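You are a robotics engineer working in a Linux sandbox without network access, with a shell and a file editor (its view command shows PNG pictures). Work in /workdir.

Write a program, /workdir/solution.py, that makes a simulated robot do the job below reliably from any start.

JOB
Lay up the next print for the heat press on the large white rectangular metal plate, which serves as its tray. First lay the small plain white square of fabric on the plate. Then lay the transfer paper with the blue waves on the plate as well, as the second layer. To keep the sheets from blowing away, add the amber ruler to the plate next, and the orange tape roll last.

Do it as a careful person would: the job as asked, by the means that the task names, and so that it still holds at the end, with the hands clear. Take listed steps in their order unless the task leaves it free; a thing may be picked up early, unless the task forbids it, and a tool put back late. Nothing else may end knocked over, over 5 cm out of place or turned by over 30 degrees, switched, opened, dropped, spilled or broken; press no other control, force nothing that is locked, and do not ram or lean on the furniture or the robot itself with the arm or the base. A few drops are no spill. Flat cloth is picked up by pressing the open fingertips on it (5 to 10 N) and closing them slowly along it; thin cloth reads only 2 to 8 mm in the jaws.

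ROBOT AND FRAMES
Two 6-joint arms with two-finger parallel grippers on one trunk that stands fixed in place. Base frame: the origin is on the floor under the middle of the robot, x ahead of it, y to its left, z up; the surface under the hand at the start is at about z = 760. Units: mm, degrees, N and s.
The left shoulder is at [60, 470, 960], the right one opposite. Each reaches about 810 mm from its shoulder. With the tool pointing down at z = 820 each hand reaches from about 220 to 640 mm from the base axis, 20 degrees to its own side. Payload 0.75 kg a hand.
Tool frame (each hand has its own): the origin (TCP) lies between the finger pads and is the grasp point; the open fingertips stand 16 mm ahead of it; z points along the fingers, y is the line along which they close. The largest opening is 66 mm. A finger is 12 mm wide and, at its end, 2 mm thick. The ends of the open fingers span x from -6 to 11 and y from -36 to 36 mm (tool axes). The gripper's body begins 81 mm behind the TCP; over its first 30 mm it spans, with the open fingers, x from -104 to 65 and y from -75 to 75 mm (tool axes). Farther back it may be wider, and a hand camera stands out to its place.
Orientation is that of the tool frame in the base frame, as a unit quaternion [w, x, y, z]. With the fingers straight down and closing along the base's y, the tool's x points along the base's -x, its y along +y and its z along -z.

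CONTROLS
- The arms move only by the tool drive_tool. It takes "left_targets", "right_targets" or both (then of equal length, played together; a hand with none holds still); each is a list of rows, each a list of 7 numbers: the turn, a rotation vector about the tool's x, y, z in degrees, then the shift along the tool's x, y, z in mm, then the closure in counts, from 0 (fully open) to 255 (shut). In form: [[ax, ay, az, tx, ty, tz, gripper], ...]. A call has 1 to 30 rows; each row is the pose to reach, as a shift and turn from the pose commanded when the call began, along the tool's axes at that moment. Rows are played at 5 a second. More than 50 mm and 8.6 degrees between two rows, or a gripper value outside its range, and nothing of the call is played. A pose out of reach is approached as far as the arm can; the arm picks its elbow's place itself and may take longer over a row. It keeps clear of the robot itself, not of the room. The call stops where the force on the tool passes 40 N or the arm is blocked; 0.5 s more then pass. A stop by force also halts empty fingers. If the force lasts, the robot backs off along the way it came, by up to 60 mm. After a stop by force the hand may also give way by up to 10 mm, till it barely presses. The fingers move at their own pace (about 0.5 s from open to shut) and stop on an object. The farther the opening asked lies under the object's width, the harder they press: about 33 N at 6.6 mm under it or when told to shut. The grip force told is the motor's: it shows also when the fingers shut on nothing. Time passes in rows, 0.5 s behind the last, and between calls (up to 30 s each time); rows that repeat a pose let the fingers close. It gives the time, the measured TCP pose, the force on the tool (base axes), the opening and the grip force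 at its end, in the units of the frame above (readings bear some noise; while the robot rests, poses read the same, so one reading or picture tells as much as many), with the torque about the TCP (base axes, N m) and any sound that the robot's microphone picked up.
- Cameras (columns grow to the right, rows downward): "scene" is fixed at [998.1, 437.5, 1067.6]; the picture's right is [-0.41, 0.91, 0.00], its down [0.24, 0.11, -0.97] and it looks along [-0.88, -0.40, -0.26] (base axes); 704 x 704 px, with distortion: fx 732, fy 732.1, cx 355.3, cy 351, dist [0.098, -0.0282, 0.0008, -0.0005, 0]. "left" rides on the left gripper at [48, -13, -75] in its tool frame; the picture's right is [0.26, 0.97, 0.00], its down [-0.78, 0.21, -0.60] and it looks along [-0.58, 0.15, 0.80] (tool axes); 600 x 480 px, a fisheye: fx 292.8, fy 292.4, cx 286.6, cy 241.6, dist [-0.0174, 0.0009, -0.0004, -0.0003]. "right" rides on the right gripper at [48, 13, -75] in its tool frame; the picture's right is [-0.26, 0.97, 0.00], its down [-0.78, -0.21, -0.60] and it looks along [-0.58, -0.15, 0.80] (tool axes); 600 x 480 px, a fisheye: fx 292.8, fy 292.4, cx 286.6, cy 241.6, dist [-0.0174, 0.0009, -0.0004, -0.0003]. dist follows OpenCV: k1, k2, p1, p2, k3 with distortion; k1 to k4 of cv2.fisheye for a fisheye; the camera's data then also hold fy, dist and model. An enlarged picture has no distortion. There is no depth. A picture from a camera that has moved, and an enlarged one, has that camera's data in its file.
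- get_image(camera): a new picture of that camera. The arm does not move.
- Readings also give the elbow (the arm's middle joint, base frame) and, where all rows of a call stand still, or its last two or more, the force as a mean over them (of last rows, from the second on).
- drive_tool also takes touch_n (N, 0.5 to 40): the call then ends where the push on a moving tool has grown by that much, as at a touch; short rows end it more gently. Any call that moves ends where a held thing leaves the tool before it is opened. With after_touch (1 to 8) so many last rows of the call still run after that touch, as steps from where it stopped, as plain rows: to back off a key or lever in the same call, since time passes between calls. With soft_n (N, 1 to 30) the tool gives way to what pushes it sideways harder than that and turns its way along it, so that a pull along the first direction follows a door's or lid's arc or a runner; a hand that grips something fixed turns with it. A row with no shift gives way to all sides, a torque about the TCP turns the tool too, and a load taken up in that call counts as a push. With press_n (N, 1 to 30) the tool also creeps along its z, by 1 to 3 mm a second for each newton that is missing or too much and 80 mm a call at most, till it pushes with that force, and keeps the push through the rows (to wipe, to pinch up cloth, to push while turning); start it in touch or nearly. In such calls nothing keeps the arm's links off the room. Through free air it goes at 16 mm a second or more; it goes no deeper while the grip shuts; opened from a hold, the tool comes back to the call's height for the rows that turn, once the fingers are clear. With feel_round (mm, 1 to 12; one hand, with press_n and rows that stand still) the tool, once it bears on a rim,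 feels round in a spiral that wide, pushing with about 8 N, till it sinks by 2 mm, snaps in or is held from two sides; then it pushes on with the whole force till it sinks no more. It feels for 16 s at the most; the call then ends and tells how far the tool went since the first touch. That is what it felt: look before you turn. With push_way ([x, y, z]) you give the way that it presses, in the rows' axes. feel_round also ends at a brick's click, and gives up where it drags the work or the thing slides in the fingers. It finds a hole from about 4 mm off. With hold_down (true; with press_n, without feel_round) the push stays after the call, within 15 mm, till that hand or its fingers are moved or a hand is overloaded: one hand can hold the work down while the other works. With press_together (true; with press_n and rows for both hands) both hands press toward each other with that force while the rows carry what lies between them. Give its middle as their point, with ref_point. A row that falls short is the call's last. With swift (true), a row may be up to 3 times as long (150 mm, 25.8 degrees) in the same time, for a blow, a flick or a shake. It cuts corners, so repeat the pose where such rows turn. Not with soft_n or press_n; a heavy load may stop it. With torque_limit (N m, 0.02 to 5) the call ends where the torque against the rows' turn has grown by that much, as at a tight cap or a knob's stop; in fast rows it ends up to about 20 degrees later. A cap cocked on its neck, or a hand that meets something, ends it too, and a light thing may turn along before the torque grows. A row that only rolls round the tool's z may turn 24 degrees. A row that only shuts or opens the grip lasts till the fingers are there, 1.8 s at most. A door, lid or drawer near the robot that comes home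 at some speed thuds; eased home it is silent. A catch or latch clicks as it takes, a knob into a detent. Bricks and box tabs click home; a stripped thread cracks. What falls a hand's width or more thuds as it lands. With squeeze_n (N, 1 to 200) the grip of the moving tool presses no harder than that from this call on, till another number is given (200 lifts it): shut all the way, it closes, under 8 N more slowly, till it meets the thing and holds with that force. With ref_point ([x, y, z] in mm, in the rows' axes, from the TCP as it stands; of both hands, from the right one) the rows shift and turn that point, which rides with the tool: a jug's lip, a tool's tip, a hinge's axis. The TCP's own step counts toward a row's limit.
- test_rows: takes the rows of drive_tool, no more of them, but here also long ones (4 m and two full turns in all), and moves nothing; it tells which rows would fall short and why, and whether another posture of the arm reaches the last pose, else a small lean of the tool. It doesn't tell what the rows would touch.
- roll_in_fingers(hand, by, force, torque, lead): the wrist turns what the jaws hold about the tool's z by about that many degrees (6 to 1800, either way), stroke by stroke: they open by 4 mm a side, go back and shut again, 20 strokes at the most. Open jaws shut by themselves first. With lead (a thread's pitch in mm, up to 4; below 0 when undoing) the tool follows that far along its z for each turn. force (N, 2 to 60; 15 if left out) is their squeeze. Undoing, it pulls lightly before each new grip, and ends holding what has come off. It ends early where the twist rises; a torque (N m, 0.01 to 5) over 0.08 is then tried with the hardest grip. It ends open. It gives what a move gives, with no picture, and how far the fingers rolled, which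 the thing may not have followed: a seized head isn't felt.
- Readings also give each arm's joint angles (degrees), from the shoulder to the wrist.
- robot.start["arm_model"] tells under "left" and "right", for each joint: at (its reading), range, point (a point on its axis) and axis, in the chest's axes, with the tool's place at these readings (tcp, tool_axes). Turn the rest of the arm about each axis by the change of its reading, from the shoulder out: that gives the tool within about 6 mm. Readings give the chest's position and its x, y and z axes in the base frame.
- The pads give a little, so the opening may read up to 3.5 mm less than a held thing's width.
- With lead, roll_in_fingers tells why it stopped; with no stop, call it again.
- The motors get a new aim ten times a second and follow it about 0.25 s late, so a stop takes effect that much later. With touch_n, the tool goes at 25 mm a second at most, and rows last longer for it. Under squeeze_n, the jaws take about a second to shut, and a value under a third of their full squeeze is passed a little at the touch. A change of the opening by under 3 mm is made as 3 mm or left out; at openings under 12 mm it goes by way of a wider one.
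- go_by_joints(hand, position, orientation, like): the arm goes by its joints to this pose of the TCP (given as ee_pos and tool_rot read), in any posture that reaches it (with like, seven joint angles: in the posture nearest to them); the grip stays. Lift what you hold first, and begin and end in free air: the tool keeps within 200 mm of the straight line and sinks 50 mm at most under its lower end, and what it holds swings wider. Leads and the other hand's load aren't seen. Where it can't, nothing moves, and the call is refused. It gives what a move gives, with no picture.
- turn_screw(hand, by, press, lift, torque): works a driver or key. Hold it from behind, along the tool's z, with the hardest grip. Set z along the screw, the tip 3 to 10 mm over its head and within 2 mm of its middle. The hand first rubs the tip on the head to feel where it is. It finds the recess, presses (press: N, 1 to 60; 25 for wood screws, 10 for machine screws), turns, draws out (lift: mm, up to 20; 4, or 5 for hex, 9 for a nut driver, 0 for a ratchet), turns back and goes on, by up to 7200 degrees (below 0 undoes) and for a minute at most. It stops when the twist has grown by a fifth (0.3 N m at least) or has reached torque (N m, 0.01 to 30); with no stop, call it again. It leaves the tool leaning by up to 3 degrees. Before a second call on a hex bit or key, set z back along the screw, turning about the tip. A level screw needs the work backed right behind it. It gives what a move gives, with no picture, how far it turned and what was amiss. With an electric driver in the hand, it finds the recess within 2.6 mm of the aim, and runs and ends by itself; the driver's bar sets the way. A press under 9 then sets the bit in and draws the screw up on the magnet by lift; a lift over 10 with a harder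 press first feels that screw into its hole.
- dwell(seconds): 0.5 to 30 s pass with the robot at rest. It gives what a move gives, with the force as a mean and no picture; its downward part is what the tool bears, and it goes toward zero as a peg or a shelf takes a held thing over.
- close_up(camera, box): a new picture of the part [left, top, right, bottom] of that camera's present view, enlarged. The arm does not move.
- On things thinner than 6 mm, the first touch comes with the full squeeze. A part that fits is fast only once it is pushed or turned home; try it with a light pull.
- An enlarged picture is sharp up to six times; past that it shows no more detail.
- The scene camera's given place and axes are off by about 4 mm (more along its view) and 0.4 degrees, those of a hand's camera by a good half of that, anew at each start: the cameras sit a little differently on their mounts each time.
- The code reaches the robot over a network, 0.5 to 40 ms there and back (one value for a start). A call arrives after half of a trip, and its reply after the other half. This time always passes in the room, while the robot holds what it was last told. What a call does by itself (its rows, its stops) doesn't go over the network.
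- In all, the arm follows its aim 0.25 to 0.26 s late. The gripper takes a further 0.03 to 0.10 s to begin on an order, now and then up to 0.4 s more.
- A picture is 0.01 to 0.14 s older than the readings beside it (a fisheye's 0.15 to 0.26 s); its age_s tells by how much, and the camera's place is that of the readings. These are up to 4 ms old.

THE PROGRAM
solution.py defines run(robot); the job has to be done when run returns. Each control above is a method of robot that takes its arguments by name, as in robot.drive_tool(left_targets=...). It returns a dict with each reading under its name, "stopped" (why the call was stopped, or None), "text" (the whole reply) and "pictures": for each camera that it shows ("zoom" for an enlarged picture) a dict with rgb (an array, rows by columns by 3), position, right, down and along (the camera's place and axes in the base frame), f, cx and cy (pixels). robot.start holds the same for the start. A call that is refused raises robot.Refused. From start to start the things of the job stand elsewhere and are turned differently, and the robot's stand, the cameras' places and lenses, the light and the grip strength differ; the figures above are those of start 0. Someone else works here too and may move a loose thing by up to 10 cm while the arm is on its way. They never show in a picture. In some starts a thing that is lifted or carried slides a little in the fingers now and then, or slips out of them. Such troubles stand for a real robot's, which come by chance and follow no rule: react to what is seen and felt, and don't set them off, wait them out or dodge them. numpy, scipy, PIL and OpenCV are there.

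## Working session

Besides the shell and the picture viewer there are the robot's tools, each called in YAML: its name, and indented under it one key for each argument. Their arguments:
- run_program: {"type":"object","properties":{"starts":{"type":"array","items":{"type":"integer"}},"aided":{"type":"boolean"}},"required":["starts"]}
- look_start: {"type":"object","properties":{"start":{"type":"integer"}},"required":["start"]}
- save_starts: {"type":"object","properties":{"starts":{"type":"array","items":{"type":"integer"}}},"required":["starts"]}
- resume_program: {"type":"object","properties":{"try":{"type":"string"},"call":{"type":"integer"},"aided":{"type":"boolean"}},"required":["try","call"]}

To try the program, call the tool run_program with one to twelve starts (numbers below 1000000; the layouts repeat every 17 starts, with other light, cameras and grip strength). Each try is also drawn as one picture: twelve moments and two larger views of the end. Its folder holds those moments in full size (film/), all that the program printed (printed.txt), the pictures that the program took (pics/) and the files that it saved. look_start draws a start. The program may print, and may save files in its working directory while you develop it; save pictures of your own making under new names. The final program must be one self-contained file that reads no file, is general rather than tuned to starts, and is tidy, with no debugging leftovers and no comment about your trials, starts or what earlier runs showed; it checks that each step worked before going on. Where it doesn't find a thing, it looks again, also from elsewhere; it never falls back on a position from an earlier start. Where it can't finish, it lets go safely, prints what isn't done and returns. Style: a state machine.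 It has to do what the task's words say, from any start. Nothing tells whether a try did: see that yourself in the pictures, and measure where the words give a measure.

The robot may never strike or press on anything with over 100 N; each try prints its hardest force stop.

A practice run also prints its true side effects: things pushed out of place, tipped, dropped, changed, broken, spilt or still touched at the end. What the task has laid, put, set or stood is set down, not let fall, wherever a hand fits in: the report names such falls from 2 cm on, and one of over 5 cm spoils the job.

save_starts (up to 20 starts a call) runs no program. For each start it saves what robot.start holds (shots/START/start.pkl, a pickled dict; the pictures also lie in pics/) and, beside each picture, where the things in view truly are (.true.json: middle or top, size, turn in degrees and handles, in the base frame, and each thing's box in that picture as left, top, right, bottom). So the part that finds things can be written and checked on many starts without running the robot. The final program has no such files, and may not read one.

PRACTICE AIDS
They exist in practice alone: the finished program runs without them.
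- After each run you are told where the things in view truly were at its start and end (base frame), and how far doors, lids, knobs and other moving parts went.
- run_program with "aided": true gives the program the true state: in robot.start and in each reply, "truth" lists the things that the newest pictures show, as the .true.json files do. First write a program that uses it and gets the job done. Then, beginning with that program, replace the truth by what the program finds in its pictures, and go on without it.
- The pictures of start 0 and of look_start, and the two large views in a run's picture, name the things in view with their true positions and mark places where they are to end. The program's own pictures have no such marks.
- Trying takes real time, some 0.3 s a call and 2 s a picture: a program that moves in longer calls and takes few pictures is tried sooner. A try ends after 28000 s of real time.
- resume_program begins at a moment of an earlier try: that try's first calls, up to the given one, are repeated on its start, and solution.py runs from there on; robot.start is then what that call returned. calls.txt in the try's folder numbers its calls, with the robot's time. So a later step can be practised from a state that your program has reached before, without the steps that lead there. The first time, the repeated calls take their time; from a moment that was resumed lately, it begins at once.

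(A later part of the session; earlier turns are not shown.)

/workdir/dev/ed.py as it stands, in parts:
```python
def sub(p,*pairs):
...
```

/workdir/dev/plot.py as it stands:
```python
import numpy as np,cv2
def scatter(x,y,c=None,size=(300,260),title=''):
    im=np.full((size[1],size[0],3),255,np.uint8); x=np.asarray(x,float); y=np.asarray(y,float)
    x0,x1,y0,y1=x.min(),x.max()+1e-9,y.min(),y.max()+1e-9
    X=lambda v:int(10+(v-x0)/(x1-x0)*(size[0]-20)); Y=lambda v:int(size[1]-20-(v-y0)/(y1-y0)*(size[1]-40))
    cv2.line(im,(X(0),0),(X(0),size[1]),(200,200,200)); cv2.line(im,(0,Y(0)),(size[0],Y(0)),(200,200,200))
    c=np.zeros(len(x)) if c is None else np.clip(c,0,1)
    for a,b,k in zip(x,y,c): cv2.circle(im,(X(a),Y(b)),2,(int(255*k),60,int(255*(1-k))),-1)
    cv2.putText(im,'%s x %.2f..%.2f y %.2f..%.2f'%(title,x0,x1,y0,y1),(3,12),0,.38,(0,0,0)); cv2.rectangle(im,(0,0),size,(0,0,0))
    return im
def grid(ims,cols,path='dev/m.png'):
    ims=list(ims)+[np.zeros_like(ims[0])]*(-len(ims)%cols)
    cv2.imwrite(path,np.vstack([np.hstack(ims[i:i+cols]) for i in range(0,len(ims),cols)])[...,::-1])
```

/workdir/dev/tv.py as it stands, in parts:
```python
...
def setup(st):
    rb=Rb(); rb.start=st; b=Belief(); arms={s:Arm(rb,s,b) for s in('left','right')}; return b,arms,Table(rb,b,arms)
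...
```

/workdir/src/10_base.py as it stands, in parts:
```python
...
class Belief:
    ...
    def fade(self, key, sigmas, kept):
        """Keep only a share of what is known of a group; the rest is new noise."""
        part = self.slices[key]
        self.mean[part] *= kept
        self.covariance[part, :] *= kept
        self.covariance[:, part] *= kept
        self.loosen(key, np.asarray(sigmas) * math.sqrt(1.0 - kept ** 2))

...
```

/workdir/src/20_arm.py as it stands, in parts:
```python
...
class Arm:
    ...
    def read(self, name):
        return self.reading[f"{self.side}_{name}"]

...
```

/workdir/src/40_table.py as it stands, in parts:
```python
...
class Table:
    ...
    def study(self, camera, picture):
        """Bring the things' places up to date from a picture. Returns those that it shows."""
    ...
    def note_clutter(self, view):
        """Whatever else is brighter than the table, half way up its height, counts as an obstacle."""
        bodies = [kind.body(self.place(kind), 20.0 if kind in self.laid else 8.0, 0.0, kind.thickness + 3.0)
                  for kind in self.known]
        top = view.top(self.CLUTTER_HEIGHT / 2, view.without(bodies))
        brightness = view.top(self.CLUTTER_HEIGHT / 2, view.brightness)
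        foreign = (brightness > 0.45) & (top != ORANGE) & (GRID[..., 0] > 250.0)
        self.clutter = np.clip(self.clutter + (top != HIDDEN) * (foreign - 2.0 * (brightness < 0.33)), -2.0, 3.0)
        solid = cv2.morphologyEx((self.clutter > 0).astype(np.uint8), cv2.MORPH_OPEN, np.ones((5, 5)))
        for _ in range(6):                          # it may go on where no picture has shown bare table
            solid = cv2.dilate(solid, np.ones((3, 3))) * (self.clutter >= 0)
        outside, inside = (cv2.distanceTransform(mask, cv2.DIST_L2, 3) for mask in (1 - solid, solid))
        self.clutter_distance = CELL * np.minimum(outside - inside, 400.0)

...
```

```bash
cd /workdir && cat src/50_plan.py
```

```text
# ---------------------------------------------------------------- planning

@dataclass(frozen=True)
class Grip:
    """How the hand stands on a thing, in the thing's own axes."""
    taken: tuple                # the fingertips' middle as they come down
    held: tuple                 # and as they let go
    yaw: float
    opening: float
    roll: float = 0.0
    cost: float = 0.0

    def pick(self, place, lean):
        return Pose(*to_base(self.taken, place), 0.0, place[2] + self.yaw, lean, self.roll)

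    def put(self, place, lean):
        return Pose(*to_base(self.held, place), 0.0, place[2] + self.yaw, lean)

    def place_held(self, pose):
        yaw = pose.yaw - self.yaw
        return np.r_[pose.xy - spin(self.held, yaw), yaw]

    def holding(self, place, pose):
        return replace(self, held=tuple(to_own(pose.xy, place)), yaw=pose.yaw - place[2])


class Errand(Enum):
    LAY = auto()                # bring a thing to its berth on the plate
    SET_ASIDE = auto()          # take it off the plate, to get at what lies under it
    DRAG = auto()               # pull it over the table to where it can be grasped


@dataclass(frozen=True)
class Plan:
    errand: Errand
    kind: Kind
    arm: Arm
    grip: Grip
    pick_lean: float
    put_lean: float
    berth: tuple = (0.0, 0.0, 0.0)      # in the plate's axes if it is on the plate

    def pick(self, table):
        return self.grip.pick(table.place(self.kind), self.pick_lean)

    def target(self, table):
        frame = table.place(PLATE) if self.errand is Errand.LAY else np.zeros(3)
        return np.r_[to_base(self.berth[:2], frame), frame[2] + self.berth[2]]

    def put(self, table):
        return self.grip.put(self.target(table), self.put_lean)

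    def hover(self, table):
        """Where laying begins. A sheet starts out over its free edge and is drawn flat from there."""
        put = self.put(table)
        if self.kind not in SHEETS:
            return put.backed(40.0)
        inward = self.target(table)[:2] - put.xy
        draw = 65.0 if self.kind is FABRIC else 15.0
        return put.at(HANG[self.kind] + 22.0).shifted(draw * inward / np.linalg.norm(inward))


def hand_points(pose, opening):
    """Points on the outside of the fingers and on the underside of the gripper's body."""
    fingers = [(x, side * (opening / 2 + y), z) for z, half, thick in
               [(16.0, 6.0, 2.0), (4.0, 9.0, 8.0), (-15.0, 13.0, 17.0), (-38.0, 18.0, 28.0)]
               for x in (-half, half) for y in (0.0, thick) for side in (-1, 1)]
    body = [(x, y, -81.0) for x in (-104.0, 0.0, 65.0) for y in (-75.0, 0.0, 75.0)]
    return np.array(fingers + body) @ pose.axes.T + pose.tcp


def rim_points(kind, place, height):
    return raised(to_base(kind.outline()[0][::3], place), height)


def crowding(gap, wanted):
    return 20.0 * max(0.0, 1.0 - gap / wanted) ** 2


def strain(arm, pose):
    """What it costs to work in a pose."""
    if not arm.reaches(pose):
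        return math.inf
    return (max(0.0, arm.stretch(pose) - 545.0) / 15.0) ** 2 + (arm.twist(pose) / 110.0) ** 4


def lookout(arm, point, height):
    """A pose from which the arm's camera has a spot of the table in the open part of its picture."""
    yaw = 0.7 * bearing(point - arm.shoulder[:2])
    for lean in range(0, 41, 4):
        ahead = (height + 91.0) * math.tan(math.radians(lean + 8.0)) - 48.0 - 1.5 * lean
        pose = Pose(*(point - ahead * heading(yaw)), height, yaw, lean)
        if pose.x > 260.0 and arm.reaches(pose) and arm.stretch(pose) < 560.0:
            return pose
    return None


class Planner:
    """Chooses the arm, the grip, the berth and the way for an errand, each by its cost."""

    AWKWARD = 45.0              # a cost above which a thing is better dragged first
    FABRIC_INSET = 22.0         # from the edge to the pinch
    PAPER_BITE = 30.0           # from the edge to the finger that stands on the paper
    PAPER_OPENING = 44.0
    PAPER_HELD = 30.0
    RULER_LANE = 25.0           # from the plate's middle line: wholly on the sheets
    TAPE_OFFSET = 37.0          # from the ruler's middle line: on the paper, with its rim on the ruler

    def __init__(self, table):
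        self.table = table
        self.lane_costs = {-1.0: 0.0, 1.0: 0.0}

    # -- the choices

    def grips(self, errand, kind):
        shape = self.table.shapes[kind]
        half = np.array([shape.length, shape.width]) / 2
        sides = [(side, way) for side in range(0, 360, 20 if kind is TAPE else 90) for way in (-1, 1)]
        if errand is Errand.DRAG:
            spots = {tuple(heading(side) * (half - 4.0 if kind is TAPE else np.maximum(half - 30.0, 0.0)))
                     for side, _ in sides}
            return [Grip(spot, spot, yaw, 14.0) for spot in spots for yaw in range(0, 360, 30)]
        if kind is FABRIC:
            # Both fingers stand on it near an edge, so that it hangs as one flap.
            whole = np.array([kind.length, kind.width]) / 2
            return [Grip(tuple(heading(side) * np.maximum(half - self.FABRIC_INSET, 0.0)),
                         tuple(heading(side) * (whole - self.FABRIC_INSET)), side - 90.0 * way, 28.0,
                         cost=(np.abs(heading(side)) @ (half - whole) / 6.0) ** 2) for side, way in sides]
        if kind is PAPER:
            # One finger stands on it; the other, a little lower, on the table beside it.
            creases = self.table.creases
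            return [Grip(tuple(heading(side) * (half - self.PAPER_BITE + self.PAPER_OPENING / 2)),
                         tuple(heading(side) * self.PAPER_HELD), side - 90.0 * way, self.PAPER_OPENING, -0.6 * way,
                         cost=8.0 * (bool(creases) and side not in creases)) for side, way in sides]
        if kind is RULER:
            return [Grip((along, 0.0), (along, 0.0), yaw, opening, cost=(along / 25.0) ** 2 + (48.0 - opening) / 10.0)
                    for along in np.arange(-60.0, 61.0, 20.0) for yaw in (0.0, 180.0) for opening in (48.0, 39.0)]
        wall = (kind.length + kind.hole) / 4
        return [Grip(tuple(wall * heading(side)), tuple(wall * heading(side)), side - 90.0 * way, 32.0)
                for side, way in sides]

    def berths(self, plan):
        kind, place = plan.kind, self.table.place(plan.kind)
        if plan.errand is Errand.DRAG:
            home = bearing(plan.arm.shoulder[:2] - place[:2])
            return [(*(place[:2] + way * heading(home + veer)), place[2])
                    for way in (50.0, 90.0, 130.0) for veer in (-60.0, -30.0, 0.0, 30.0, 60.0)]
        if plan.errand is Errand.SET_ASIDE:
            plate = self.table.place(PLATE)[:2]
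            return [(*(plate + way * heading(side)), place[2]) for way in (170.0, 230.0) for side in range(0, 360, 30)]
        if kind is RULER:
            return [(0.0, side * self.RULER_LANE, yaw) for side in (-1, 1) for yaw in (0.0, 180.0)]
        if kind is TAPE:
            ruler = self.table.on_plate(RULER)
            across = heading(ruler[2] + 90.0)
            lane = across @ ruler[:2]
            spot = np.clip((lane - math.copysign(self.TAPE_OFFSET, lane)) * across, (-40.0, -14.0), (40.0, 14.0))
            return [(*spot, yaw) for yaw in range(0, 360, 20)]
        return [(0.0, 0.0, yaw) for yaw in range(0, 360, 90)]

    # -- their costs

    def pick_cost(self, plan):
        pose = plan.pick(self.table)
        cost = strain(plan.arm, pose)
        if cost < math.inf:
            cost += (pose.lean / 15.0) ** 2 + plan.grip.cost
            under = [plan.kind, PLATE] if self.table.touches_plate(plan.kind) else [plan.kind]
            cost += crowding(self.table.clearance(hand_points(pose, plan.grip.opening), under), 6.0)
            if plan.kind in SHEETS:
                cost += 0.5 * math.sin(math.radians(plan.arm.twist(pose))) ** 2
        return cost

    def berth_cost(self, plan):
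        """Sheets are best laid across the plate, and the paper's crease kept on the side away from the ruler."""
        if plan.kind in SHEETS:
            along, across = spin(plan.grip.held, plan.berth[2])
            return 6.0 if abs(along) > abs(across) else self.lane_costs[-np.sign(across)] * (plan.kind is PAPER)
        if plan.kind is RULER and PAPER in self.table.laid:
            yaw = self.table.on_plate(PAPER)[2]
            return sum(15.0 for side in self.table.creases if heading(yaw + side)[1] * np.sign(plan.berth[1]) > 0.7)
        return 0.0

    def put_cost(self, plan):
        table, kind = self.table, plan.kind
        pose, target = plan.put(table), plan.target(table)
        cost = strain(plan.arm, pose)
        if cost < math.inf and plan.errand is not Errand.DRAG:
            cost = max(cost, strain(plan.arm, plan.hover(table)))
        if cost == math.inf:
            return cost
        under = [kind, PLATE, *table.laid] if plan.errand is Errand.LAY else [kind]
        cost += (pose.lean / 25.0) ** 2 + ((plan.put_lean - plan.pick_lean) / 20.0) ** 2
        cost += crowding(table.clearance(hand_points(pose, plan.grip.opening), set(under) - {RULER} | {kind}), 6.0)
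        if plan.errand is Errand.LAY:
            rims = [rim_points(kind, target, 0.0), rim_points(kind, plan.grip.place_held(plan.hover(table)), 25.0)]
            return cost + crowding(max(table.clearance(np.vstack(rims), under), -5.0), 15.0) + self.berth_cost(plan)
        if plan.errand is Errand.DRAG:
            swept = [rim_points(kind, target + share * (table.place(kind) - target), 0.0) for share in (0.3, 0.6)]
            cost += crowding(table.clearance(np.vstack(swept), under), 15.0)
        span = np.linalg.norm(target[:2] - plan.arm.shoulder[:2])
        return cost + 2.0 * crowding(table.clearance(rim_points(kind, target, 0.0), under), 35.0) + (span / 330.0) ** 4

    # -- the best of them

    def best_berth(self, plan, berths=None):
        """The cheapest way to set down what a plan picks up, and its cost."""
        leans = range(0, 46, 5) if plan.kind in SHEETS and plan.errand is Errand.LAY else [plan.pick_lean]
        plans = [replace(plan, berth=berth, put_lean=lean) for berth in berths or self.berths(plan) for lean in leans]
        return min(((self.put_cost(option), option) for option in plans), key=lambda pair: pair[0])

    def best_plan(self, errand, kind, berths=None):
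        picks = [Plan(errand, kind, arm, grip, lean, lean)
                 for arm in self.table.arms.values() for grip in self.grips(errand, kind) for lean in range(0, 41, 5)]
        lowest, best = math.inf, None
        for cost, pick in sorted(((self.pick_cost(pick), pick) for pick in picks), key=lambda pair: pair[0]):
            if cost >= lowest:
                break
            rest, plan = self.best_berth(pick, berths)
            if cost + rest < lowest:
                lowest, best = cost + rest, plan
        return lowest, best

    def plan(self, errand, kind, may_drag):
        """The best plan for an errand, or one that first drags the thing to a better spot, or None."""
        if kind is PAPER:
            lanes = {side: [(0.0, side * self.RULER_LANE, yaw) for yaw in (0.0, 180.0)] for side in self.lane_costs}
            costs = {side: min(self.best_plan(Errand.LAY, RULER, lane)[0], 30.0) for side, lane in lanes.items()}
            self.lane_costs = {side: cost - min(costs.values()) for side, cost in costs.items()}
        cost, plan = self.best_plan(errand, kind)
        self.cost = cost
        if cost > self.AWKWARD and may_drag and not self.table.base(kind, self.table.place(kind)):
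            return self.best_plan(Errand.DRAG, kind)[1] or plan
        return plan

    def route(self, plan):
        """The poses by which to carry a thing to its berth: low, and round whatever lies in the way."""
        table, arm, kind = self.table, plan.arm, plan.kind
        start, end = arm.pose, plan.hover(table)
        middle, aside = arm.between(start, end, 0.5), heading(bearing(end.xy - start.xy) + 90.0)
        steps = [way * heading(side) for way in (50.0, 100.0) for side in range(0, 360, 45)]
        stops = [replace(middle, yaw=yaw).shifted(shift * aside).at(end.height)
                 for shift in (-160.0, -110.0, -60.0, 0.0, 60.0, 110.0, 160.0) for yaw in (start.yaw, middle.yaw, end.yaw)]
        stops += [pose.shifted(step).at(end.height) for pose in (start, end) for step in steps]
        high = HANG[kind] + table.CLUTTER_HEIGHT + 20.0
        routes = [(0.0, [end]), (30.0, [start.at(high), end.at(high), end])] + [(1.0, [stop, end]) for stop in stops]
        ignored = [kind, PLATE, *table.laid]

        def outline(pose):
            rim = rim_points(kind, arm.grip.place_held(pose), pose.height - HANG[kind] - 8.0)
            return np.vstack([rim, hand_points(pose, arm.width)]), rim * (1.0, 1.0, 0.0) + TABLE_Z * UP

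        def cost(total, poses, limit):
            """Any step that ends near an obstacle, and no farther from it than it began, counts as a knock."""
            total += sum(strain(arm, pose) for pose in poses[:-1])
            before = outline(start)[0]
            gap_before = table.clearance(before, ignored)
            for begin, finish in zip([start] + poses, poses):
                for share in np.linspace(0.0, 1.0, 17)[1:]:
                    if total >= limit:
                        return total
                    points, shadow = outline(arm.between(begin, finish, share))
                    step = np.linalg.norm((points - before)[:, :2], axis=1).max()
                    gap = table.clearance(points, ignored)
                    knock = gap < min(12.0, gap_at_end - 2.0, gap_before + 0.3 * step)
                    total += step * (0.01 + crowding(gap, 30.0) / 100.0 + 3.0 * knock
                                     + 0.04 * (table.clearance(shadow, ignored) < 0.0))
                    before, gap_before = points, gap
            return total

        gap_at_end = table.clearance(outline(end)[0], ignored)
        lowest, best = math.inf, [end]
        for surcharge, poses in routes:
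            total = cost(surcharge, poses, lowest)
            if total < lowest:
                lowest, best = total, poses
        return best
```

```bash
cd /workdir && cat src/60_job.py
```

```text
# ---------------------------------------------------------------- the job

class State(Enum):
    SURVEY = auto()
    PLAN = auto()
    APPROACH = auto()
    DRAG = auto()
    GRASP = auto()
    CARRY = auto()
    LAY = auto()
    RECOVER = auto()
    CHECK = auto()
    FINISH = auto()
    DONE = auto()


TRAVEL = 95.0                   # fingertip height that clears everything on the table
RELEASE = {FABRIC: 6.0, PAPER: 6.0, RULER: 6.0, TAPE: 9.0}      # fingertip height for letting go on the plate
HELD_WIDTH = {FABRIC: (0.4, 12.0), PAPER: (0.4, 10.0), RULER: (22.0, 33.0), TAPE: (3.5, 14.0)}
PINCH_FORCE = 8.0
MOST_TRIES, MOST_DRAGS = 12, 3                                  # for each thing
SPOTS = [np.array([x, y]) for x in (320.0, 500.0) for y in (-150.0, 100.0, 330.0, 540.0)]


class Job:
    def __init__(self, robot):
        self.robot = robot
        belief = Belief()
        self.arms = {side: Arm(robot, side, belief) for side in ("left", "right")}
        self.table = Table(robot, belief, self.arms)
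        self.planner = Planner(self.table)
        self.task = None                            # the plan being worked through
        self.busy = None                            # the arm that is out over the table
        self.sound = 0                              # how many layers, from the bottom, lie as they should
        self.tries, self.drags = Counter(), Counter()

    def run(self):
        state = State.SURVEY
        while state is not State.DONE:
            try:
                state = getattr(self, state.name.lower())()
            except self.robot.Refused as refusal:
                print(f"A call was refused in {state.name}: {refusal}")
                state = {State.FINISH: State.DONE}.get(state, State.FINISH)
        missing = LAYERS[self.sound:]
        print("Not done: " + ", ".join(kind.name for kind in missing) if missing else "The print is laid up.")

    # -- getting about

    @staticmethod
    def rise(arm):
        return arm.move(arm.pose.at(TRAVEL), pace=20.0) if arm.pose.height < TRAVEL - 15.0 else None

    def park(self, arm):
        pose = Pose(330.0, 40.0 + 440.0 * arm.sign, 220.0, -15.0 * arm.sign, 5.0)
        if not arm.near(pose, 30.0, 10.0):
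            self.rise(arm)
            arm.move(pose, pace=45.0)

    def travel(self, arm, pose):
        """Take an empty hand to a pose high over the table, with the other one out of its way."""
        for other in self.arms.values():
            if other is not arm:
                self.park(other)
        self.busy = arm
        return self.rise(arm) or arm.move(pose, pace=45.0)

    def inspect(self, point, height=210.0):
        """Look at a spot of the table with the handier arm. Returns the things seen."""
        def distance(arm):
            return np.linalg.norm(point - arm.shoulder[:2]) - 120.0 * (arm is self.busy)

        for arm in sorted(self.arms.values(), key=distance):
            pose = lookout(arm, point, height)
            if pose:
                self.rise(arm)
                arm.opening = FULL_OPEN
                self.travel(arm, pose)
                return self.table.look(arm.side)
        return self.table.look("scene")

    def seek(self, kind):
        """Look for a thing: first where it was, then ever farther from there."""
        table = self.table
        if kind not in table.known:
            table.look("scene")
        last = table.place(kind)[:2]
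        spots = sorted(SPOTS, key=lambda spot: np.linalg.norm(spot - last))
        for spot in [last] + spots + [spot + (70.0, -110.0) for spot in spots]:
            if kind in table.known:
                break
            self.inspect(spot)
            if kind not in table.known and self.tries[kind]:
                table.locate_roughly(kind)
        return kind in table.known

    @staticmethod
    def holds(arm):
        low, high = HELD_WIDTH.get(arm.load, (0.0, 0.0))
        return low < arm.width < high

    def let_go(self, arm):
        """Open the fingers a little and draw them up, clear of what they held."""
        pose = arm.pose
        if arm.load:
            self.table.expect(arm.load, arm.grip.place_held(pose))
        if arm.load is PAPER and self.holds(arm):
            # The finger that stands on the paper keeps its place, or it would push the sheets along.
            outward = pose.xy - self.table.place(PAPER)[:2]
            outward *= SHIFT / np.linalg.norm(outward)
            arm.follow([pose.shifted(share * outward) for share in np.linspace(0.0, 1.0, 7)[1:]], opening=OPEN)
        elif arm.opening == 0.0:
            arm.set_fingers(arm.width + (30.0 if arm.load in SHEETS else 14.0))
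        arm.load = None
        if pose.height < 30.0:
            arm.move(arm.pose.backed(45.0), pace=10.0)

    def lies_well(self, kind):
        """Whether, by the latest picture of the plate, a thing lies on it as it should."""
        table = self.table
        if kind is FABRIC:
            # White on white does not show: let go over the plate, it lies there if none of it is seen beside it.
            return kind in table.laid or (kind not in table.known and PLATE.depth(table.on_plate(kind)[:2]) > 0.0)
        if kind is PAPER:
            spot = table.print_on_plate()
            return spot is not None and (PLATE.depth(spot) > 35.0 or not table.locate_roughly(kind))
        return kind in table.known and table.overhang(kind) < 8.0 and abs(table.on_plate(kind)[1]) < 42.0

    # -- states

    def survey(self):
        table = self.table
        for camera in ("right", "left", "scene"):
            table.study(camera, self.robot.start["pictures"][camera])
        for kind in (PLATE, *reversed(LAYERS)):
            self.seek(kind)
        for group in ((RULER, TAPE), SHEETS):
            middle = np.mean([table.place(kind)[:2] for kind in (PLATE, PLATE, *group)], axis=0)
            self.inspect(middle + (60.0, 0.0))
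        return State.PLAN

    def plan(self):
        """Choose the next errand: lay the next thing, or clear the way to one that has slid off its place."""
        if self.sound == len(LAYERS):
            return State.FINISH
        laid = self.table.laid
        errand, kind = (Errand.SET_ASIDE, laid[-1]) if len(laid) > self.sound else (Errand.LAY, LAYERS[self.sound])
        if self.tries[kind] >= MOST_TRIES or not (self.seek(PLATE) and self.seek(kind)):
            return State.FINISH
        self.tries[kind] += 1
        self.task = self.planner.plan(errand, kind, self.drags[kind] < MOST_DRAGS)
        return State.APPROACH if self.task else State.FINISH

    def approach(self):
        """Come down on the thing in stages, and look again at each."""
        task, table = self.task, self.table
        arm, kind, planned = task.arm, task.kind, task.pick(table)
        self.rise(arm)
        arm.opening = task.grip.opening
        if self.travel(arm, planned.at(TRAVEL)):
            return State.RECOVER
        top = table.base(kind, table.place(kind)) + kind.thickness
        for height, within in ((40.0, None), (top + 9.0, (2.5, 0.5)), (None, None)):
            table.look(arm.side)
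            pick = task.pick(table)
            if kind not in table.known or np.linalg.norm(pick.xy - planned.xy) > 20.0:
                return State.PLAN
            if height and arm.move(pick.backed(height), pace=15.0, within=within):
                return State.RECOVER
        return State.DRAG if task.errand is Errand.DRAG else State.GRASP

    def drag(self):
        task, table = self.task, self.table
        arm, kind = task.arm, task.kind
        self.drags[kind] += 1
        if arm.move(task.pick(table).backed(kind.thickness + 4.0), pace=6.0) or arm.press(3.0):
            return State.RECOVER
        start = arm.pose
        way = task.put(table).xy - start.xy
        arm.follow([start.shifted(share * way) for share in np.linspace(0.05, 1.0, 20)], **arm.bearing_down(3.0))
        table.expect(kind, task.grip.place_held(arm.pose), table.shapes[kind])
        arm.ease()
        self.let_go(arm)
        return State.CHECK

    def grasp(self):
        task, table = self.task, self.table
        arm, kind, pick = task.arm, task.kind, task.pick(table)
        base = table.base(kind, table.place(kind))
        if arm.move(pick.backed(base + 4.0), pace=6.0):
            return State.RECOVER
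        if kind in SHEETS:
            arm.press(PINCH_FORCE)
            for _ in range(4):
                miss = pick.roll - arm.pose.roll
                if abs(miss) < 0.15:
                    break
                arm.press(PINCH_FORCE, rows=2, roll=miss)
            for _ in range(3):
                if not arm.press(PINCH_FORCE, 0.0):
                    break
        elif base:
            # On the sheets the fingers close without bearing down, so as not to pinch them up too.
            if kind is RULER:
                arm.press(1.0)
                arm.ease()
            arm.set_fingers(0.0)
        else:
            arm.press(2.0)
            arm.press(2.0, 0.0, rows=4)
        arm.ease()
        arm.load, arm.grip = kind, task.grip
        if kind is PAPER:
            table.creases.add(round(bearing(task.grip.held)) % 360)
        if not self.holds(arm):
            return State.RECOVER
        if not base and abs(arm.pose.height) < 7.0:
            arm.note_touch(0.0)
        if kind in table.laid:
            table.laid.remove(kind)
        if kind is PAPER:
            table.look(arm.side)
        # What lies close by an obstacle may reach under it, and is first lifted only a little.
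        hemmed = kind not in SHEETS and table.clearance(rim_points(kind, table.place(kind), 20.0), KINDS) < 5.0
        if arm.move(arm.pose.at(10.0 if hemmed else task.hover(table).height), pace=12.0) or not self.holds(arm):
            return State.RECOVER
        table.look(arm.side)
        return State.CARRY

    def carry(self):
        table, arm = self.table, self.task.arm
        for _ in range(4):
            self.task = task = replace(self.task, grip=arm.grip)
            if strain(arm, task.put(table)) == math.inf:
                cost, self.task = _, task = self.planner.best_berth(task)
                if cost == math.inf:
                    return State.RECOVER
            aim = task.hover(table)
            for pose in self.planner.route(task):
                if arm.move(pose, pace=25.0) or not self.holds(arm):
                    return State.RECOVER
            if PLATE not in table.look(arm.side):
                table.look("scene")
            self.task = task = replace(task, grip=arm.grip)
            if np.linalg.norm(task.hover(table).xy - aim.xy) < 10.0:
                break
        return State.LAY

    def lay(self):
        task, table = self.task, self.table
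        arm, kind, put = task.arm, task.kind, task.put(table)
        release = RELEASE[kind] if task.errand is Errand.LAY else 3.0
        if kind in SHEETS:
            steps = [(task.hover(table).at(HANG[kind]), 12.0, None), (put.backed(14.0), 8.0, (2.5, 0.8))]
        else:
            steps = [(put.backed(release + 10.0), 8.0, (1.5, 0.5))]
        for pose, pace, within in steps + [(put.backed(release), 5.0, None if kind is FABRIC else (1.7, 0.8))]:
            if arm.move(pose, pace=pace, within=within) or not self.holds(arm):
                return State.RECOVER
        table.look(arm.side)
        if kind is FABRIC and PRESSED:
            arm.press(2.0)
            arm.press(2.0, task.grip.opening + 4.0, rows=6)
            arm.ease()
        self.let_go(arm)
        return State.CHECK

    def recover(self):
        """A step has failed: set down what is still held, and get the hand clear."""
        arm = self.task.arm
        if self.holds(arm) and arm.pose.height > 15.0:
            arm.move(arm.pose.at(12.0), pace=8.0)
        self.let_go(arm)
        return State.CHECK

    def check(self):
        """See where the thing last handled has come to lie, and that those under it are still in place."""
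        table, kind = self.table, self.task.kind
        if kind in SHEETS:
            table.known.discard(kind)
        spots = [PLATE] if PLATE.depth(table.on_plate(kind)[:2]) > 0.0 else [kind, PLATE]
        for spot in spots:
            self.inspect(table.place(spot)[:2], 170.0)
            if kind not in table.known:
                table.locate_roughly(kind)
        if LAYERS.index(kind) == len(table.laid) == self.sound and self.lies_well(kind):
            table.laid.append(kind)
            table.known.add(kind)
        self.sound = next((level for level, layer in enumerate(table.laid) if not self.lies_well(layer)), len(table.laid))
        if len(table.laid) == self.sound + 1:
            table.known -= {table.laid.pop()} & set(SHEETS)
        return State.PLAN

    def finish(self):
        for arm in self.arms.values():
            if arm.load:
                self.recover()
            self.park(arm)
        return State.DONE


PRESSED, SHIFT, OPEN = True, 14.0, 30.0


def run(robot):
    Job(robot).run()
```

```bash
cd /workdir && cat dev/tc.py; cat dev/wrap.py; cat dev/s.sh dev/build.sh dev/ed.py; ls runs/ | tail -20
```

```text
# replay of the clutter map: tc.py run:start:lastcall ...
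import sys; A=sys.argv[1:]; sys.argv=sys.argv[:1]; __name__='x'
exec(open('dev/tv.py').read())
ims=[]
for a in A:
    r,s,last=a.split(':'); st,rec=pickle.load(open(f'runs/{r}_start{s}/log.pkl','rb')); b,arms,table=setup(st)
    ro=[t for x in rec for t in x[4] if t['name']=='lint roller'][0]
    for tag,h,rep,pic,tr in rec:
        if int(tag[1:])>int(last): break
        if h in arms:
            if rep[h+'_width']<10: break
            a_=arms[h]; q=a_.angles; a_.reading=rep; b.fade((h,'trim'),a_.TRIM_SIGMAS,math.exp(-abs(a_.angles-q).sum()/80))
        table.study(h,pic)
    im=np.zeros(GRID.shape[:2]+(3,),np.uint8); im[...,0]=np.clip(table.clutter*40+100,0,255); im[...,2]=255*(table.clutter_distance<=0)
    for k in table.known:
        for u in cell_of(to_base(k.outline()[0],table.place(k))): cv2.circle(im,(int(u[0]),int(u[1])),0,(0,255,0))
    c=np.array(ro['centre'][:2]); d=heading(ro['yaw']); n=heading(ro['yaw']+90)
    for pts in ([c-108*d+9*n,c+10*d+9*n,c+10*d-9*n,c-108*d-9*n],[c+8*d+26*n,c+108*d+26*n,c+108*d-26*n,c+8*d-26*n]):
        cv2.polylines(im,[np.round(cell_of(np.array(pts))).astype(np.int32)],True,(0,255,255))
    im=cv2.resize(im[::-1],None,fx=1.25,fy=1.25,interpolation=cv2.INTER_NEAREST); cv2.putText(im,a,(4,14),0,.45,(255,255,255)); ims.append(im)
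while len(ims)%4: ims.append(ims[0]*0)
cv2.imwrite('dev/m.png',np.vstack([np.hstack(ims[i:i+4]) for i in range(0,len(ims),4)]))


# ---- dev logging
import pickle, os, traceback
START=int(os.getcwd().split('start')[-1]) if 'start' in os.getcwd() else 0
NAMES={PLATE:'blank photo plate',FABRIC:'blank fabric patch',PAPER:'wave transfer',OTHER_PAPER:'flower transfer',RULER:'amber ruler',TAPE:'heat tape roll'}
PAL=np.array([[60,0,90],[0,0,0],[255,255,255],[0,120,255],[255,80,200],[255,150,0]],np.uint8)
OUT=open('out.txt','w',buffering=1); TRUTH={}; REC=[]; CALLS=[0]; JOB=[None]; STATE=['']
def say(*a): print('%3d'%CALLS[0],*a,file=OUT)
def fmt(p): return '(%.1f %.1f h%.1f y%.1f l%.1f r%.2f)'%(p.x,p.y,p.height,p.yaw,p.lean,p.roll)
def tplace(k):
    t=TRUTH[NAMES[k]]
    if 'own_corners' in t:
        c=np.array(t['own_corners']); return np.r_[c.mean(0)[:2],bearing(c[1]-c[0]+c[2]-c[3])]
    return np.r_[t['centre'][:2],t['yaw']+(90 if k is PLATE else 0)]
def tdesc(k):
    if NAMES[k] not in TRUTH: return '?'
    t=TRUTH[NAMES[k]]; p=tplace(k); pl=tplace(PLATE) if NAMES[PLATE] in TRUTH else np.zeros(3); o=to_own(p[:2],pl)
    s='%s at %.0f %.0f y%.0f onplate %.0f %.0f y%.0f'%(k.name[:3],*p,*o,wrap(p[2]-pl[2],90))
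    if 'own_corners' in t: s+=' open %.2f top %.0f cz %s'%(t['lies_open'],t['top_z']-760,[int(c[2]-760) for c in t['own_corners']])
    else: s+=' z %s tilt %s'%([int(z-760) for z in t['foot_top_z']],t.get('tilt'))
    return s
def short(k):
    s=tdesc(k); return s[:4]+s[s.find('onplate')+8:]
FOL=[]
_old=Arm.follow
def _follow(a,poses,**k):
    b,sl=a.angles,a.slack.copy(); goal=[]; inv=a.inverse
    def spy(*x): r=inv(*x); goal.append(r-off); return r
    off=a.belief[a.side,'offsets'].copy(); a.inverse=spy
    r=_old(a,poses,**k); del a.inverse
    FOL.append(dict(call=CALLS[0],side=a.side,before=b,slack0=sl,goals=np.array(goal),after=a.angles,slack1=a.slack.copy(),stop=r,play=a.play(poses[-1].tcp),h=poses[-1].height,dh=a.pose.height-poses[-1].height,stretch=a.stretch(poses[-1])))
    return r
Arm.follow=_follow
class Proxy:
    def __init__(s,r):
        s.r=r; s.start=r.start; s.Refused=r.Refused; s.note(r.start)
    def note(s,rep):
        for t in rep.get('truth') or []: TRUTH[t['name']]=t
        return rep
    def __getattr__(s,n):
        def f(**k):
            CALLS[0]+=1; rep=s.note(getattr(s.r,n)(**k))
            if rep['stopped']: say('   STOP',rep['stopped'][:110])
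            return rep
        return f
def hook(cls,name,after):
    old=getattr(cls,name)
    def new(self,*a,**k):
        r=old(self,*a,**k); after(self,r,*a,**k); return r
    setattr(cls,name,new)
def _mv(a,r,goal,**k):
    p=a.pose; say('   move',a.side[0],fmt(goal),'err %.1f %.1f h%.1f y%.1f r%.2f w%.1f'%(p.x-goal.x,p.y-goal.y,p.height-goal.height,wrap(p.yaw-goal.yaw),p.roll-goal.roll,a.width))
def _pr(n): return lambda a,r,*x,**k: say('  ',n,np.round(x,1).tolist(),{q:round(v,2) for q,v in k.items()},fmt(a.pose),'w',a.width,'ff',a.read('finger_force'),'F',a.read('force'))
def _st(t,seen,camera,picture):
    v=t.view; im=(picture['rgb']*.75+PAL[v.classes]*.25).astype(np.uint8)
    for k in t.known:
        for u in v.project(raised(to_base(k.outline()[0],t.place(k)),k.thickness)):
            if abs(u).max()<2000: cv2.circle(im,(int(round(u[0])),int(round(u[1]))),1,(0,255,0) if k in seen else (255,0,0),-1)
    cv2.imwrite('v%03d_%s.jpg'%(CALLS[0],camera),im[...,::-1])
    a=t.arms.get(camera); REC.append(('c%d'%CALLS[0],camera,{k:x for k,x in a.reading.items() if k not in('pictures','arm_model')} if a else None,picture,list(TRUTH.values())))
    say('   look',camera[0],' '.join('%s%s'%(k.name[:3],np.round(t.place(k)[:2]-tplace(k)[:2]).astype(int).tolist() if NAMES[k] in TRUTH else '') for k in seen),'| unk',[k.name[:3] for k in KINDS if k not in t.known],fmt(a.pose) if a else '')
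    j=JOB[0]
    if j and j.task and TRUTH and a:
        if a.load:
            k=a.load; e=t.place(PLATE)[:2]-tplace(PLATE)[:2]; h=a.grip.place_held(a.pose)
            say('      H',tdesc(k),'| held err',np.round(h[:2]-e-tplace(k)[:2]).astype(int).tolist(),'y%.0f'%wrap(h[2]-tplace(k)[2],90),'grip',np.round(a.grip.held).tolist(),round(a.grip.yaw),'q%.2f s%.2f'%(t.last_match.quality,t.last_match.support) if hasattr(t,'last_match') else '')
        elif j.task.kind not in seen and j.task.kind not in t.laid and STATE[0]!='CHECK': say('      L',tdesc(j.task.kind))
hook(Arm,'move',_mv); hook(Arm,'press',_pr('press')); hook(Arm,'set_fingers',_pr('fingers')); hook(Arm,'note_touch',_pr('touch')); hook(Table,'study',_st)
for _s in State:
    if _s is not State.DONE:
        def _f(j,r,_s=_s):
            STATE[0]=r.name
            if _s is State.CHECK and TRUTH:
                k=j.task.kind; t=j.table
                say('      T',' | '.join(short(q) for q in LAYERS[:LAYERS.index(k)+1][-3:]),'=> sound',j.sound,'' if k in t.laid else 'known %s %s %dx%d'%(k in t.known,np.round(t.on_plate(k)).tolist(),t.shapes[k].length,t.shapes[k].width))
            p=j.task; say(_s.name,'->',r.name,'%s %s %s grip %s y%d o%d lean %d/%d berth %s tw %d/%d st %d/%d cost %.1f'%(p.errand.name,p.kind.name,p.arm.side,np.round(p.grip.taken).tolist(),p.grip.yaw,p.grip.opening,p.pick_lean,p.put_lean,np.round(p.berth).tolist(),p.arm.twist(p.pick(j.table)),p.arm.twist(p.put(j.table)),p.arm.stretch(p.pick(j.table)),p.arm.stretch(p.put(j.table)),j.planner.cost) if r is State.APPROACH else '')
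        hook(Job,_s.name.lower(),_f)
def run(robot):
    px=Proxy(robot); JOB[0]=j=Job(px)
    try: j.run()
    except Exception: traceback.print_exc(file=OUT); raise
    finally:
        pickle.dump((dict(robot.start),REC),open('log.pkl','wb')); pickle.dump(FOL,open('fol.pkl','wb')); cv2.imwrite('clutter.png',(j.table.clutter*40+100).astype(np.uint8))
    if TRUTH:
        say('END',tdesc(PLATE)[:22],' | '.join(short(k) for k in LAYERS))
    for h in j.arms: say(h,np.round(j.table.belief[h,'offsets'],1),np.round(j.table.belief[h,'mount'],2))
# s.sh RUN [pattern]: compact view of all starts of a run
for d in $(ls -d runs/$1_start* | sort -V); do echo "== $d $(tail -n1 $d/printed.txt | cut -c1-100)"; grep -E "${2:-STOP|RECOVER|END|Error| L }" $d/out.txt | cut -c1-${3:-260}; done
cd /workdir; cat src/[1-6]*.py "$@" > solution.py; python -m py_compile solution.py && rm -rf __pycache__
def sub(p,*pairs):
    p='/workdir/'+p; s=open(p).read()
    for a,b in pairs:
        if isinstance(a,tuple):
            i=s.index(a[0]); j=s.index(a[1],i) if a[1] else len(s); s=s[:i]+b+s[j:]
        else:
            assert s.count(a)==1,(s.count(a),a); s=s.replace(a,b)
    open(p,'w').write(s)
014_start0
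014_start1
014_start12
014_start14
014_start2
014_start4
015_start12
016_start12
017_start170
017_start171
017_start173
017_start174
017_start175
017_start176
017_start177
017_start178
017_start179
017_start181
017_start185
017_start186
```

```bash
cd /workdir && cat dev/tv.py | head -40; grep -n "look\|->" runs/017_start171/out.txt | head -20; ls runs/017_start171 | head -50
```

```text
import sys,pickle,time,glob,json
for f in sorted(glob.glob('src/[1-5]*.py')): exec(open(f).read())
np.set_printoptions(precision=1,suppress=True,linewidth=220)
NAMES={PLATE:'blank photo plate',FABRIC:'blank fabric patch',PAPER:'wave transfer',OTHER_PAPER:'flower transfer',RULER:'amber ruler',TAPE:'heat tape roll'}
PAL=np.array([[60,0,90],[0,0,0],[255,255,255],[0,120,255],[255,80,200],[255,150,0]],np.uint8)
class Rb: pass
def draw(view,table,seen):
    im=(view.picture['rgb']*.5+PAL[view.classes]*.5).astype(np.uint8)
    for k in table.known:
        p=table.place(k); uv=view.project(raised(spin(k.outline()[0],p[2])+p[:2],k.thickness))
        for u in uv:
            if abs(u).max()<2000: cv2.circle(im,tuple(int(round(v)) for v in u),1,(0,255,0) if k in seen else (255,0,0),-1)
    return im
def setup(st):
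    rb=Rb(); rb.start=st; b=Belief(); arms={s:Arm(rb,s,b) for s in('left','right')}; return b,arms,Table(rb,b,arms)
def report(tag,h,table,seen,truth,t0):
    print('%-10s %s %.1fs'%(tag[:10],h[0],time.time()-t0),' '.join('%s %s'%(k.name[:3],table.place(k)[:2]-truth[NAMES[k]]['centre'][:2] if NAMES[k] in truth else '?') for k in seen),'| unknown',[k.name[:3] for k in KINDS if k not in table.known])
if __name__=='__main__':
  for run in sys.argv[1:]:
    ims=[]
    if 'shots' in run:
        st=pickle.load(open(run+'/start.pkl','rb')); rec=[]; truth={t['name']:t for c in('scene','left','right') for t in json.load(open(f'{run}/pics/000_{c}.true.json'))['things']}
    else:
        st,rec=pickle.load(open(run+'/log.pkl','rb')); truth={t['name']:t for t in st['truth']}
    b,arms,table=setup(st); print('==',run)
    for tag,h,rep,pic,tr in [('start',c,st,st['pictures'][c],None) for c in('right','left','scene')]+rec:
        for t in tr or []: truth[t['name']]=t
        if h in arms:
            a=arms[h]; q=a.angles; a.reading=rep; b.fade((h,'trim'),a.TRIM_SIGMAS,math.exp(-abs(a.angles-q).sum()/80))
        t0=time.time(); seen=table.study(h,pic); view=table.view; report(tag,h,table,seen,truth,t0); ims.append(cv2.resize(draw(view,table,seen),(400,320)))
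    for h in arms: print(h,b[h,'offsets'],np.round(b[h,'mount'],2).tolist(),np.round(np.sqrt(np.diag(b.covariance))[b.slices[h,'mount']],2).tolist())
    exec(open('dev/plot.py').read()); grid(ims[:16],4)
1:  0    look r pla[2, 3] fab[-1, 1] wav[-1, 3] | unk ['oth', 'rul', 'tap'] (349.3 -50.9 h195.3 y0.1 l-0.7 r0.39)
2:  0    look l pla[4, -4] fab[4, -4] rul[6, -3] tap[5, -3] | unk ['oth'] (420.5 359.3 h176.6 y-2.8 l1.1 r-2.33)
3:  0    look s pla[3, -4] fab[6, -3] wav[5, -4] rul[1, -2] tap[3, -3] oth[6, 0] | unk [] 
6:  3    look l pla[6, -3] wav[6, -3] oth[7, 0] tap[5, -2] | unk [] (435.6 128.4 h202.2 y-29.4 l3.2 r0.97)
7:  3 SURVEY -> PLAN 
8:  3 PLAN -> APPROACH LAY fabric square left grip [-0.0, -18.0] y360 o28 lean 35/20 berth [0.0, 0.0, 270.0] tw -42/-22 st 565/413 cost 8.8
10:  5    look l fab[6, -2] wav[7, -2] | unk [] (480.1 -43.3 h81.9 y-85.9 l34.4 r-0.25)
12:  7    look l fab[6, -2] wav[7, -2] | unk [] (475.1 -14.9 h25.5 y-86.1 l34.0 r-0.73)
14: 11    look l fab[6, -2] wav[7, -2] | unk [] (476.7 -35.3 h8.2 y-86.0 l35.0 r-0.11)
15: 11 APPROACH -> GRASP 
23: 19    look l wav[7, -2] | unk [] (483.6 -46.5 h84.5 y-85.8 l36.5 r1.14)
25: 19 GRASP -> CARRY 
27: 21    look l pla[8, -2] wav[7, -2] | unk [] (454.2 144.2 h88.2 y-66.0 l21.0 r0.17)
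29: 21 CARRY -> LAY 
33: 25    look l pla[8, -3] | unk [] (391.2 120.4 h3.2 y-65.8 l19.9 r0.11)
38: 29 LAY -> CHECK 
41: 32    look l pla[8, -2] wav[8, -2] oth[11, -1] tap[9, -1] | unk ['fab'] (418.5 120.4 h171.5 y-30.9 l-0.0 r0.29)
43: 32 CHECK -> PLAN 
44: 32 PLAN -> APPROACH LAY wave transfer left grip [0.0, 48.0] y0 o29 lean 5/5 berth [0.0, 0.0, 0.0] tw 51/68 st 551/440 cost 0.8
46: 34    look l pla[9, -3] wav[8, -2] oth[10, -2] rul[10, 0] tap[9, -1] | unk [] (385.0 6.4 h94.2 y-4.9 l5.4 r-0.45)
calls.txt
clutter.png
film
film.png
fol.pkl
log.pkl
out.txt
pics
printed.txt
solution.py
v000_left.jpg
v000_right.jpg
v000_scene.jpg
v003_left.jpg
v005_left.jpg
v007_left.jpg
v011_left.jpg
v019_left.jpg
v021_left.jpg
v025_left.jpg
v032_left.jpg
v034_left.jpg
v036_left.jpg
v039_left.jpg
v051_left.jpg
v053_left.jpg
v055_left.jpg
v057_left.jpg
v067_left.jpg
v069_left.jpg
v071_left.jpg
v074_left.jpg
v082_left.jpg
v084_left.jpg
v085_scene.jpg
v089_left.jpg
v096_left.jpg
v098_left.jpg
v100_left.jpg
v102_left.jpg
v108_left.jpg
v114_left.jpg
v116_left.jpg
v118_left.jpg
v120_left.jpg
v127_left.jpg
v129_left.jpg
v136_left.jpg
v138_left.jpg
v140_left.jpg
```

```bash
cd /workdir && cat > dev/tb.py <<'EOF'
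# brightness top views: tb.py run:start:call,call...
import sys; A=sys.argv[1:]; sys.argv=sys.argv[:1]; __name__='x'
exec(open('dev/tv.py').read())
ims=[]
for a in A:
    r,s,calls=a.split(':'); calls=[int(c) for c in calls.split(',')]; st,rec=pickle.load(open(f'runs/{r}_start{s}/log.pkl','rb')); b,arms,table=setup(st)
    for tag,h,rep,pic,tr in rec:
        if int(tag[1:])>max(calls): break
        if h in arms:
            a_=arms[h]; q=a_.angles; a_.reading=rep; b.fade((h,'trim'),a_.TRIM_SIGMAS,math.exp(-abs(a_.angles-q).sum()/80))
        table.study(h,pic)
        if int(tag[1:]) in calls and h in arms:
            v=table.view; im=cv2.applyColorMap(np.clip(v.brightness*255,0,255).astype(np.uint8),cv2.COLORMAP_JET)
            im=np.hstack([pic['rgb'][...,::-1],im]); im=cv2.resize(im,None,fx=.55,fy=.55); cv2.putText(im,a[:8]+tag+h,(4,14),0,.45,(255,255,255)); ims.append(im)
while len(ims)%2: ims.append(ims[0]*0)
cv2.imwrite('dev/m.png',np.vstack([np.hstack(ims[i:i+2]) for i in range(0,len(ims),2)]))
EOF
grep -m5 look runs/017_start186/out.txt | cut -c1-30; python dev/tb.py 017:171:0,3 017:186:0,3,4,5
```

```text
  0    look r pla[-7, 2] fab[1
  0    look l pla[0, 1] fab[5,
  0    look s pla[-1, 3] fab[1
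  3    look l pla[-1, 3] fab[0
  6    look r fab[0, 3] wav[0,
```

View /workdir/dev/m.png

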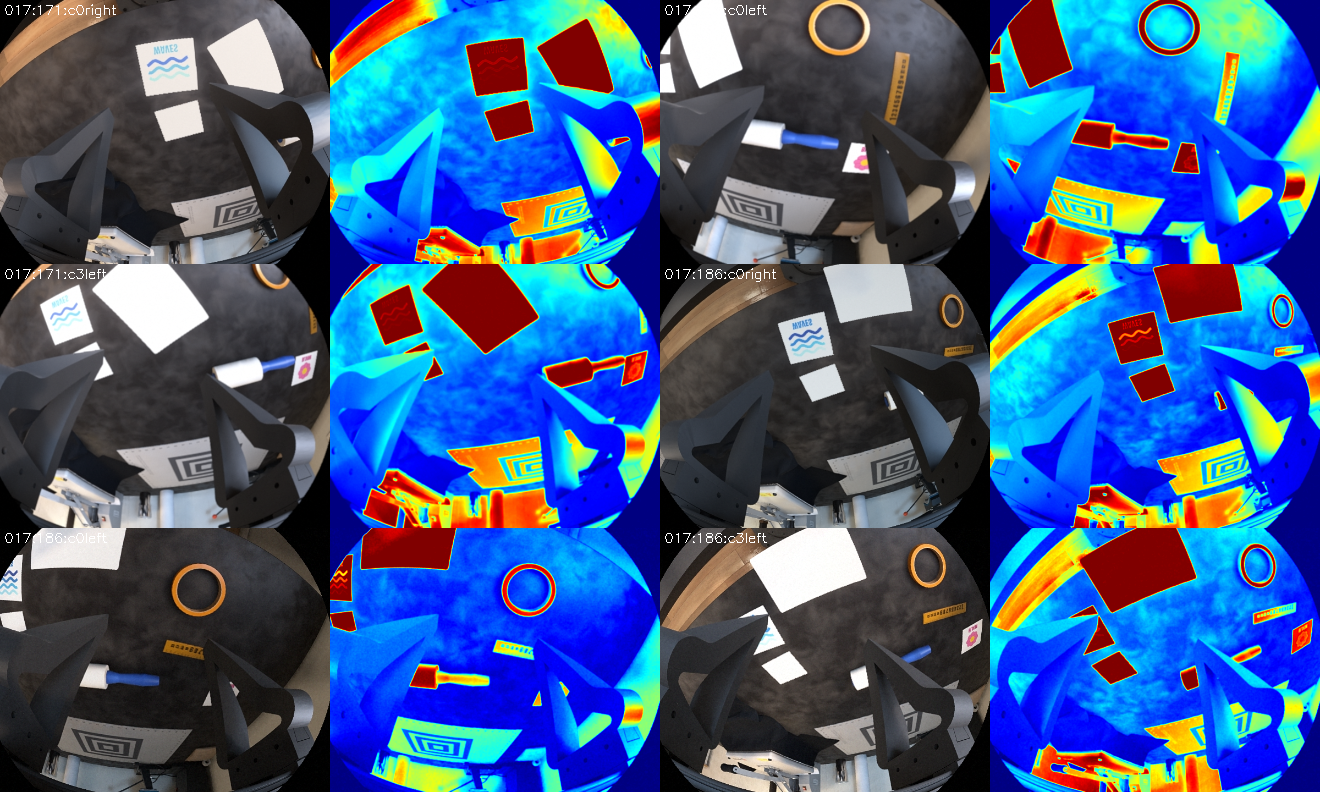

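```bash
cd /workdir && python - <<'EOF'
import sys; sys.path.insert(0,'dev')
from ed import sub
sub('src/40_table.py',("foreign = (brightness > 0.45) &","foreign = (brightness > 0.63) &"))
EOF
python dev/tc.py 017:170:14 017:171:14 017:174:14 017:177:14 017:179:14 017:181:14 017:185:14 017:186:14
```

```text
(no output)
```

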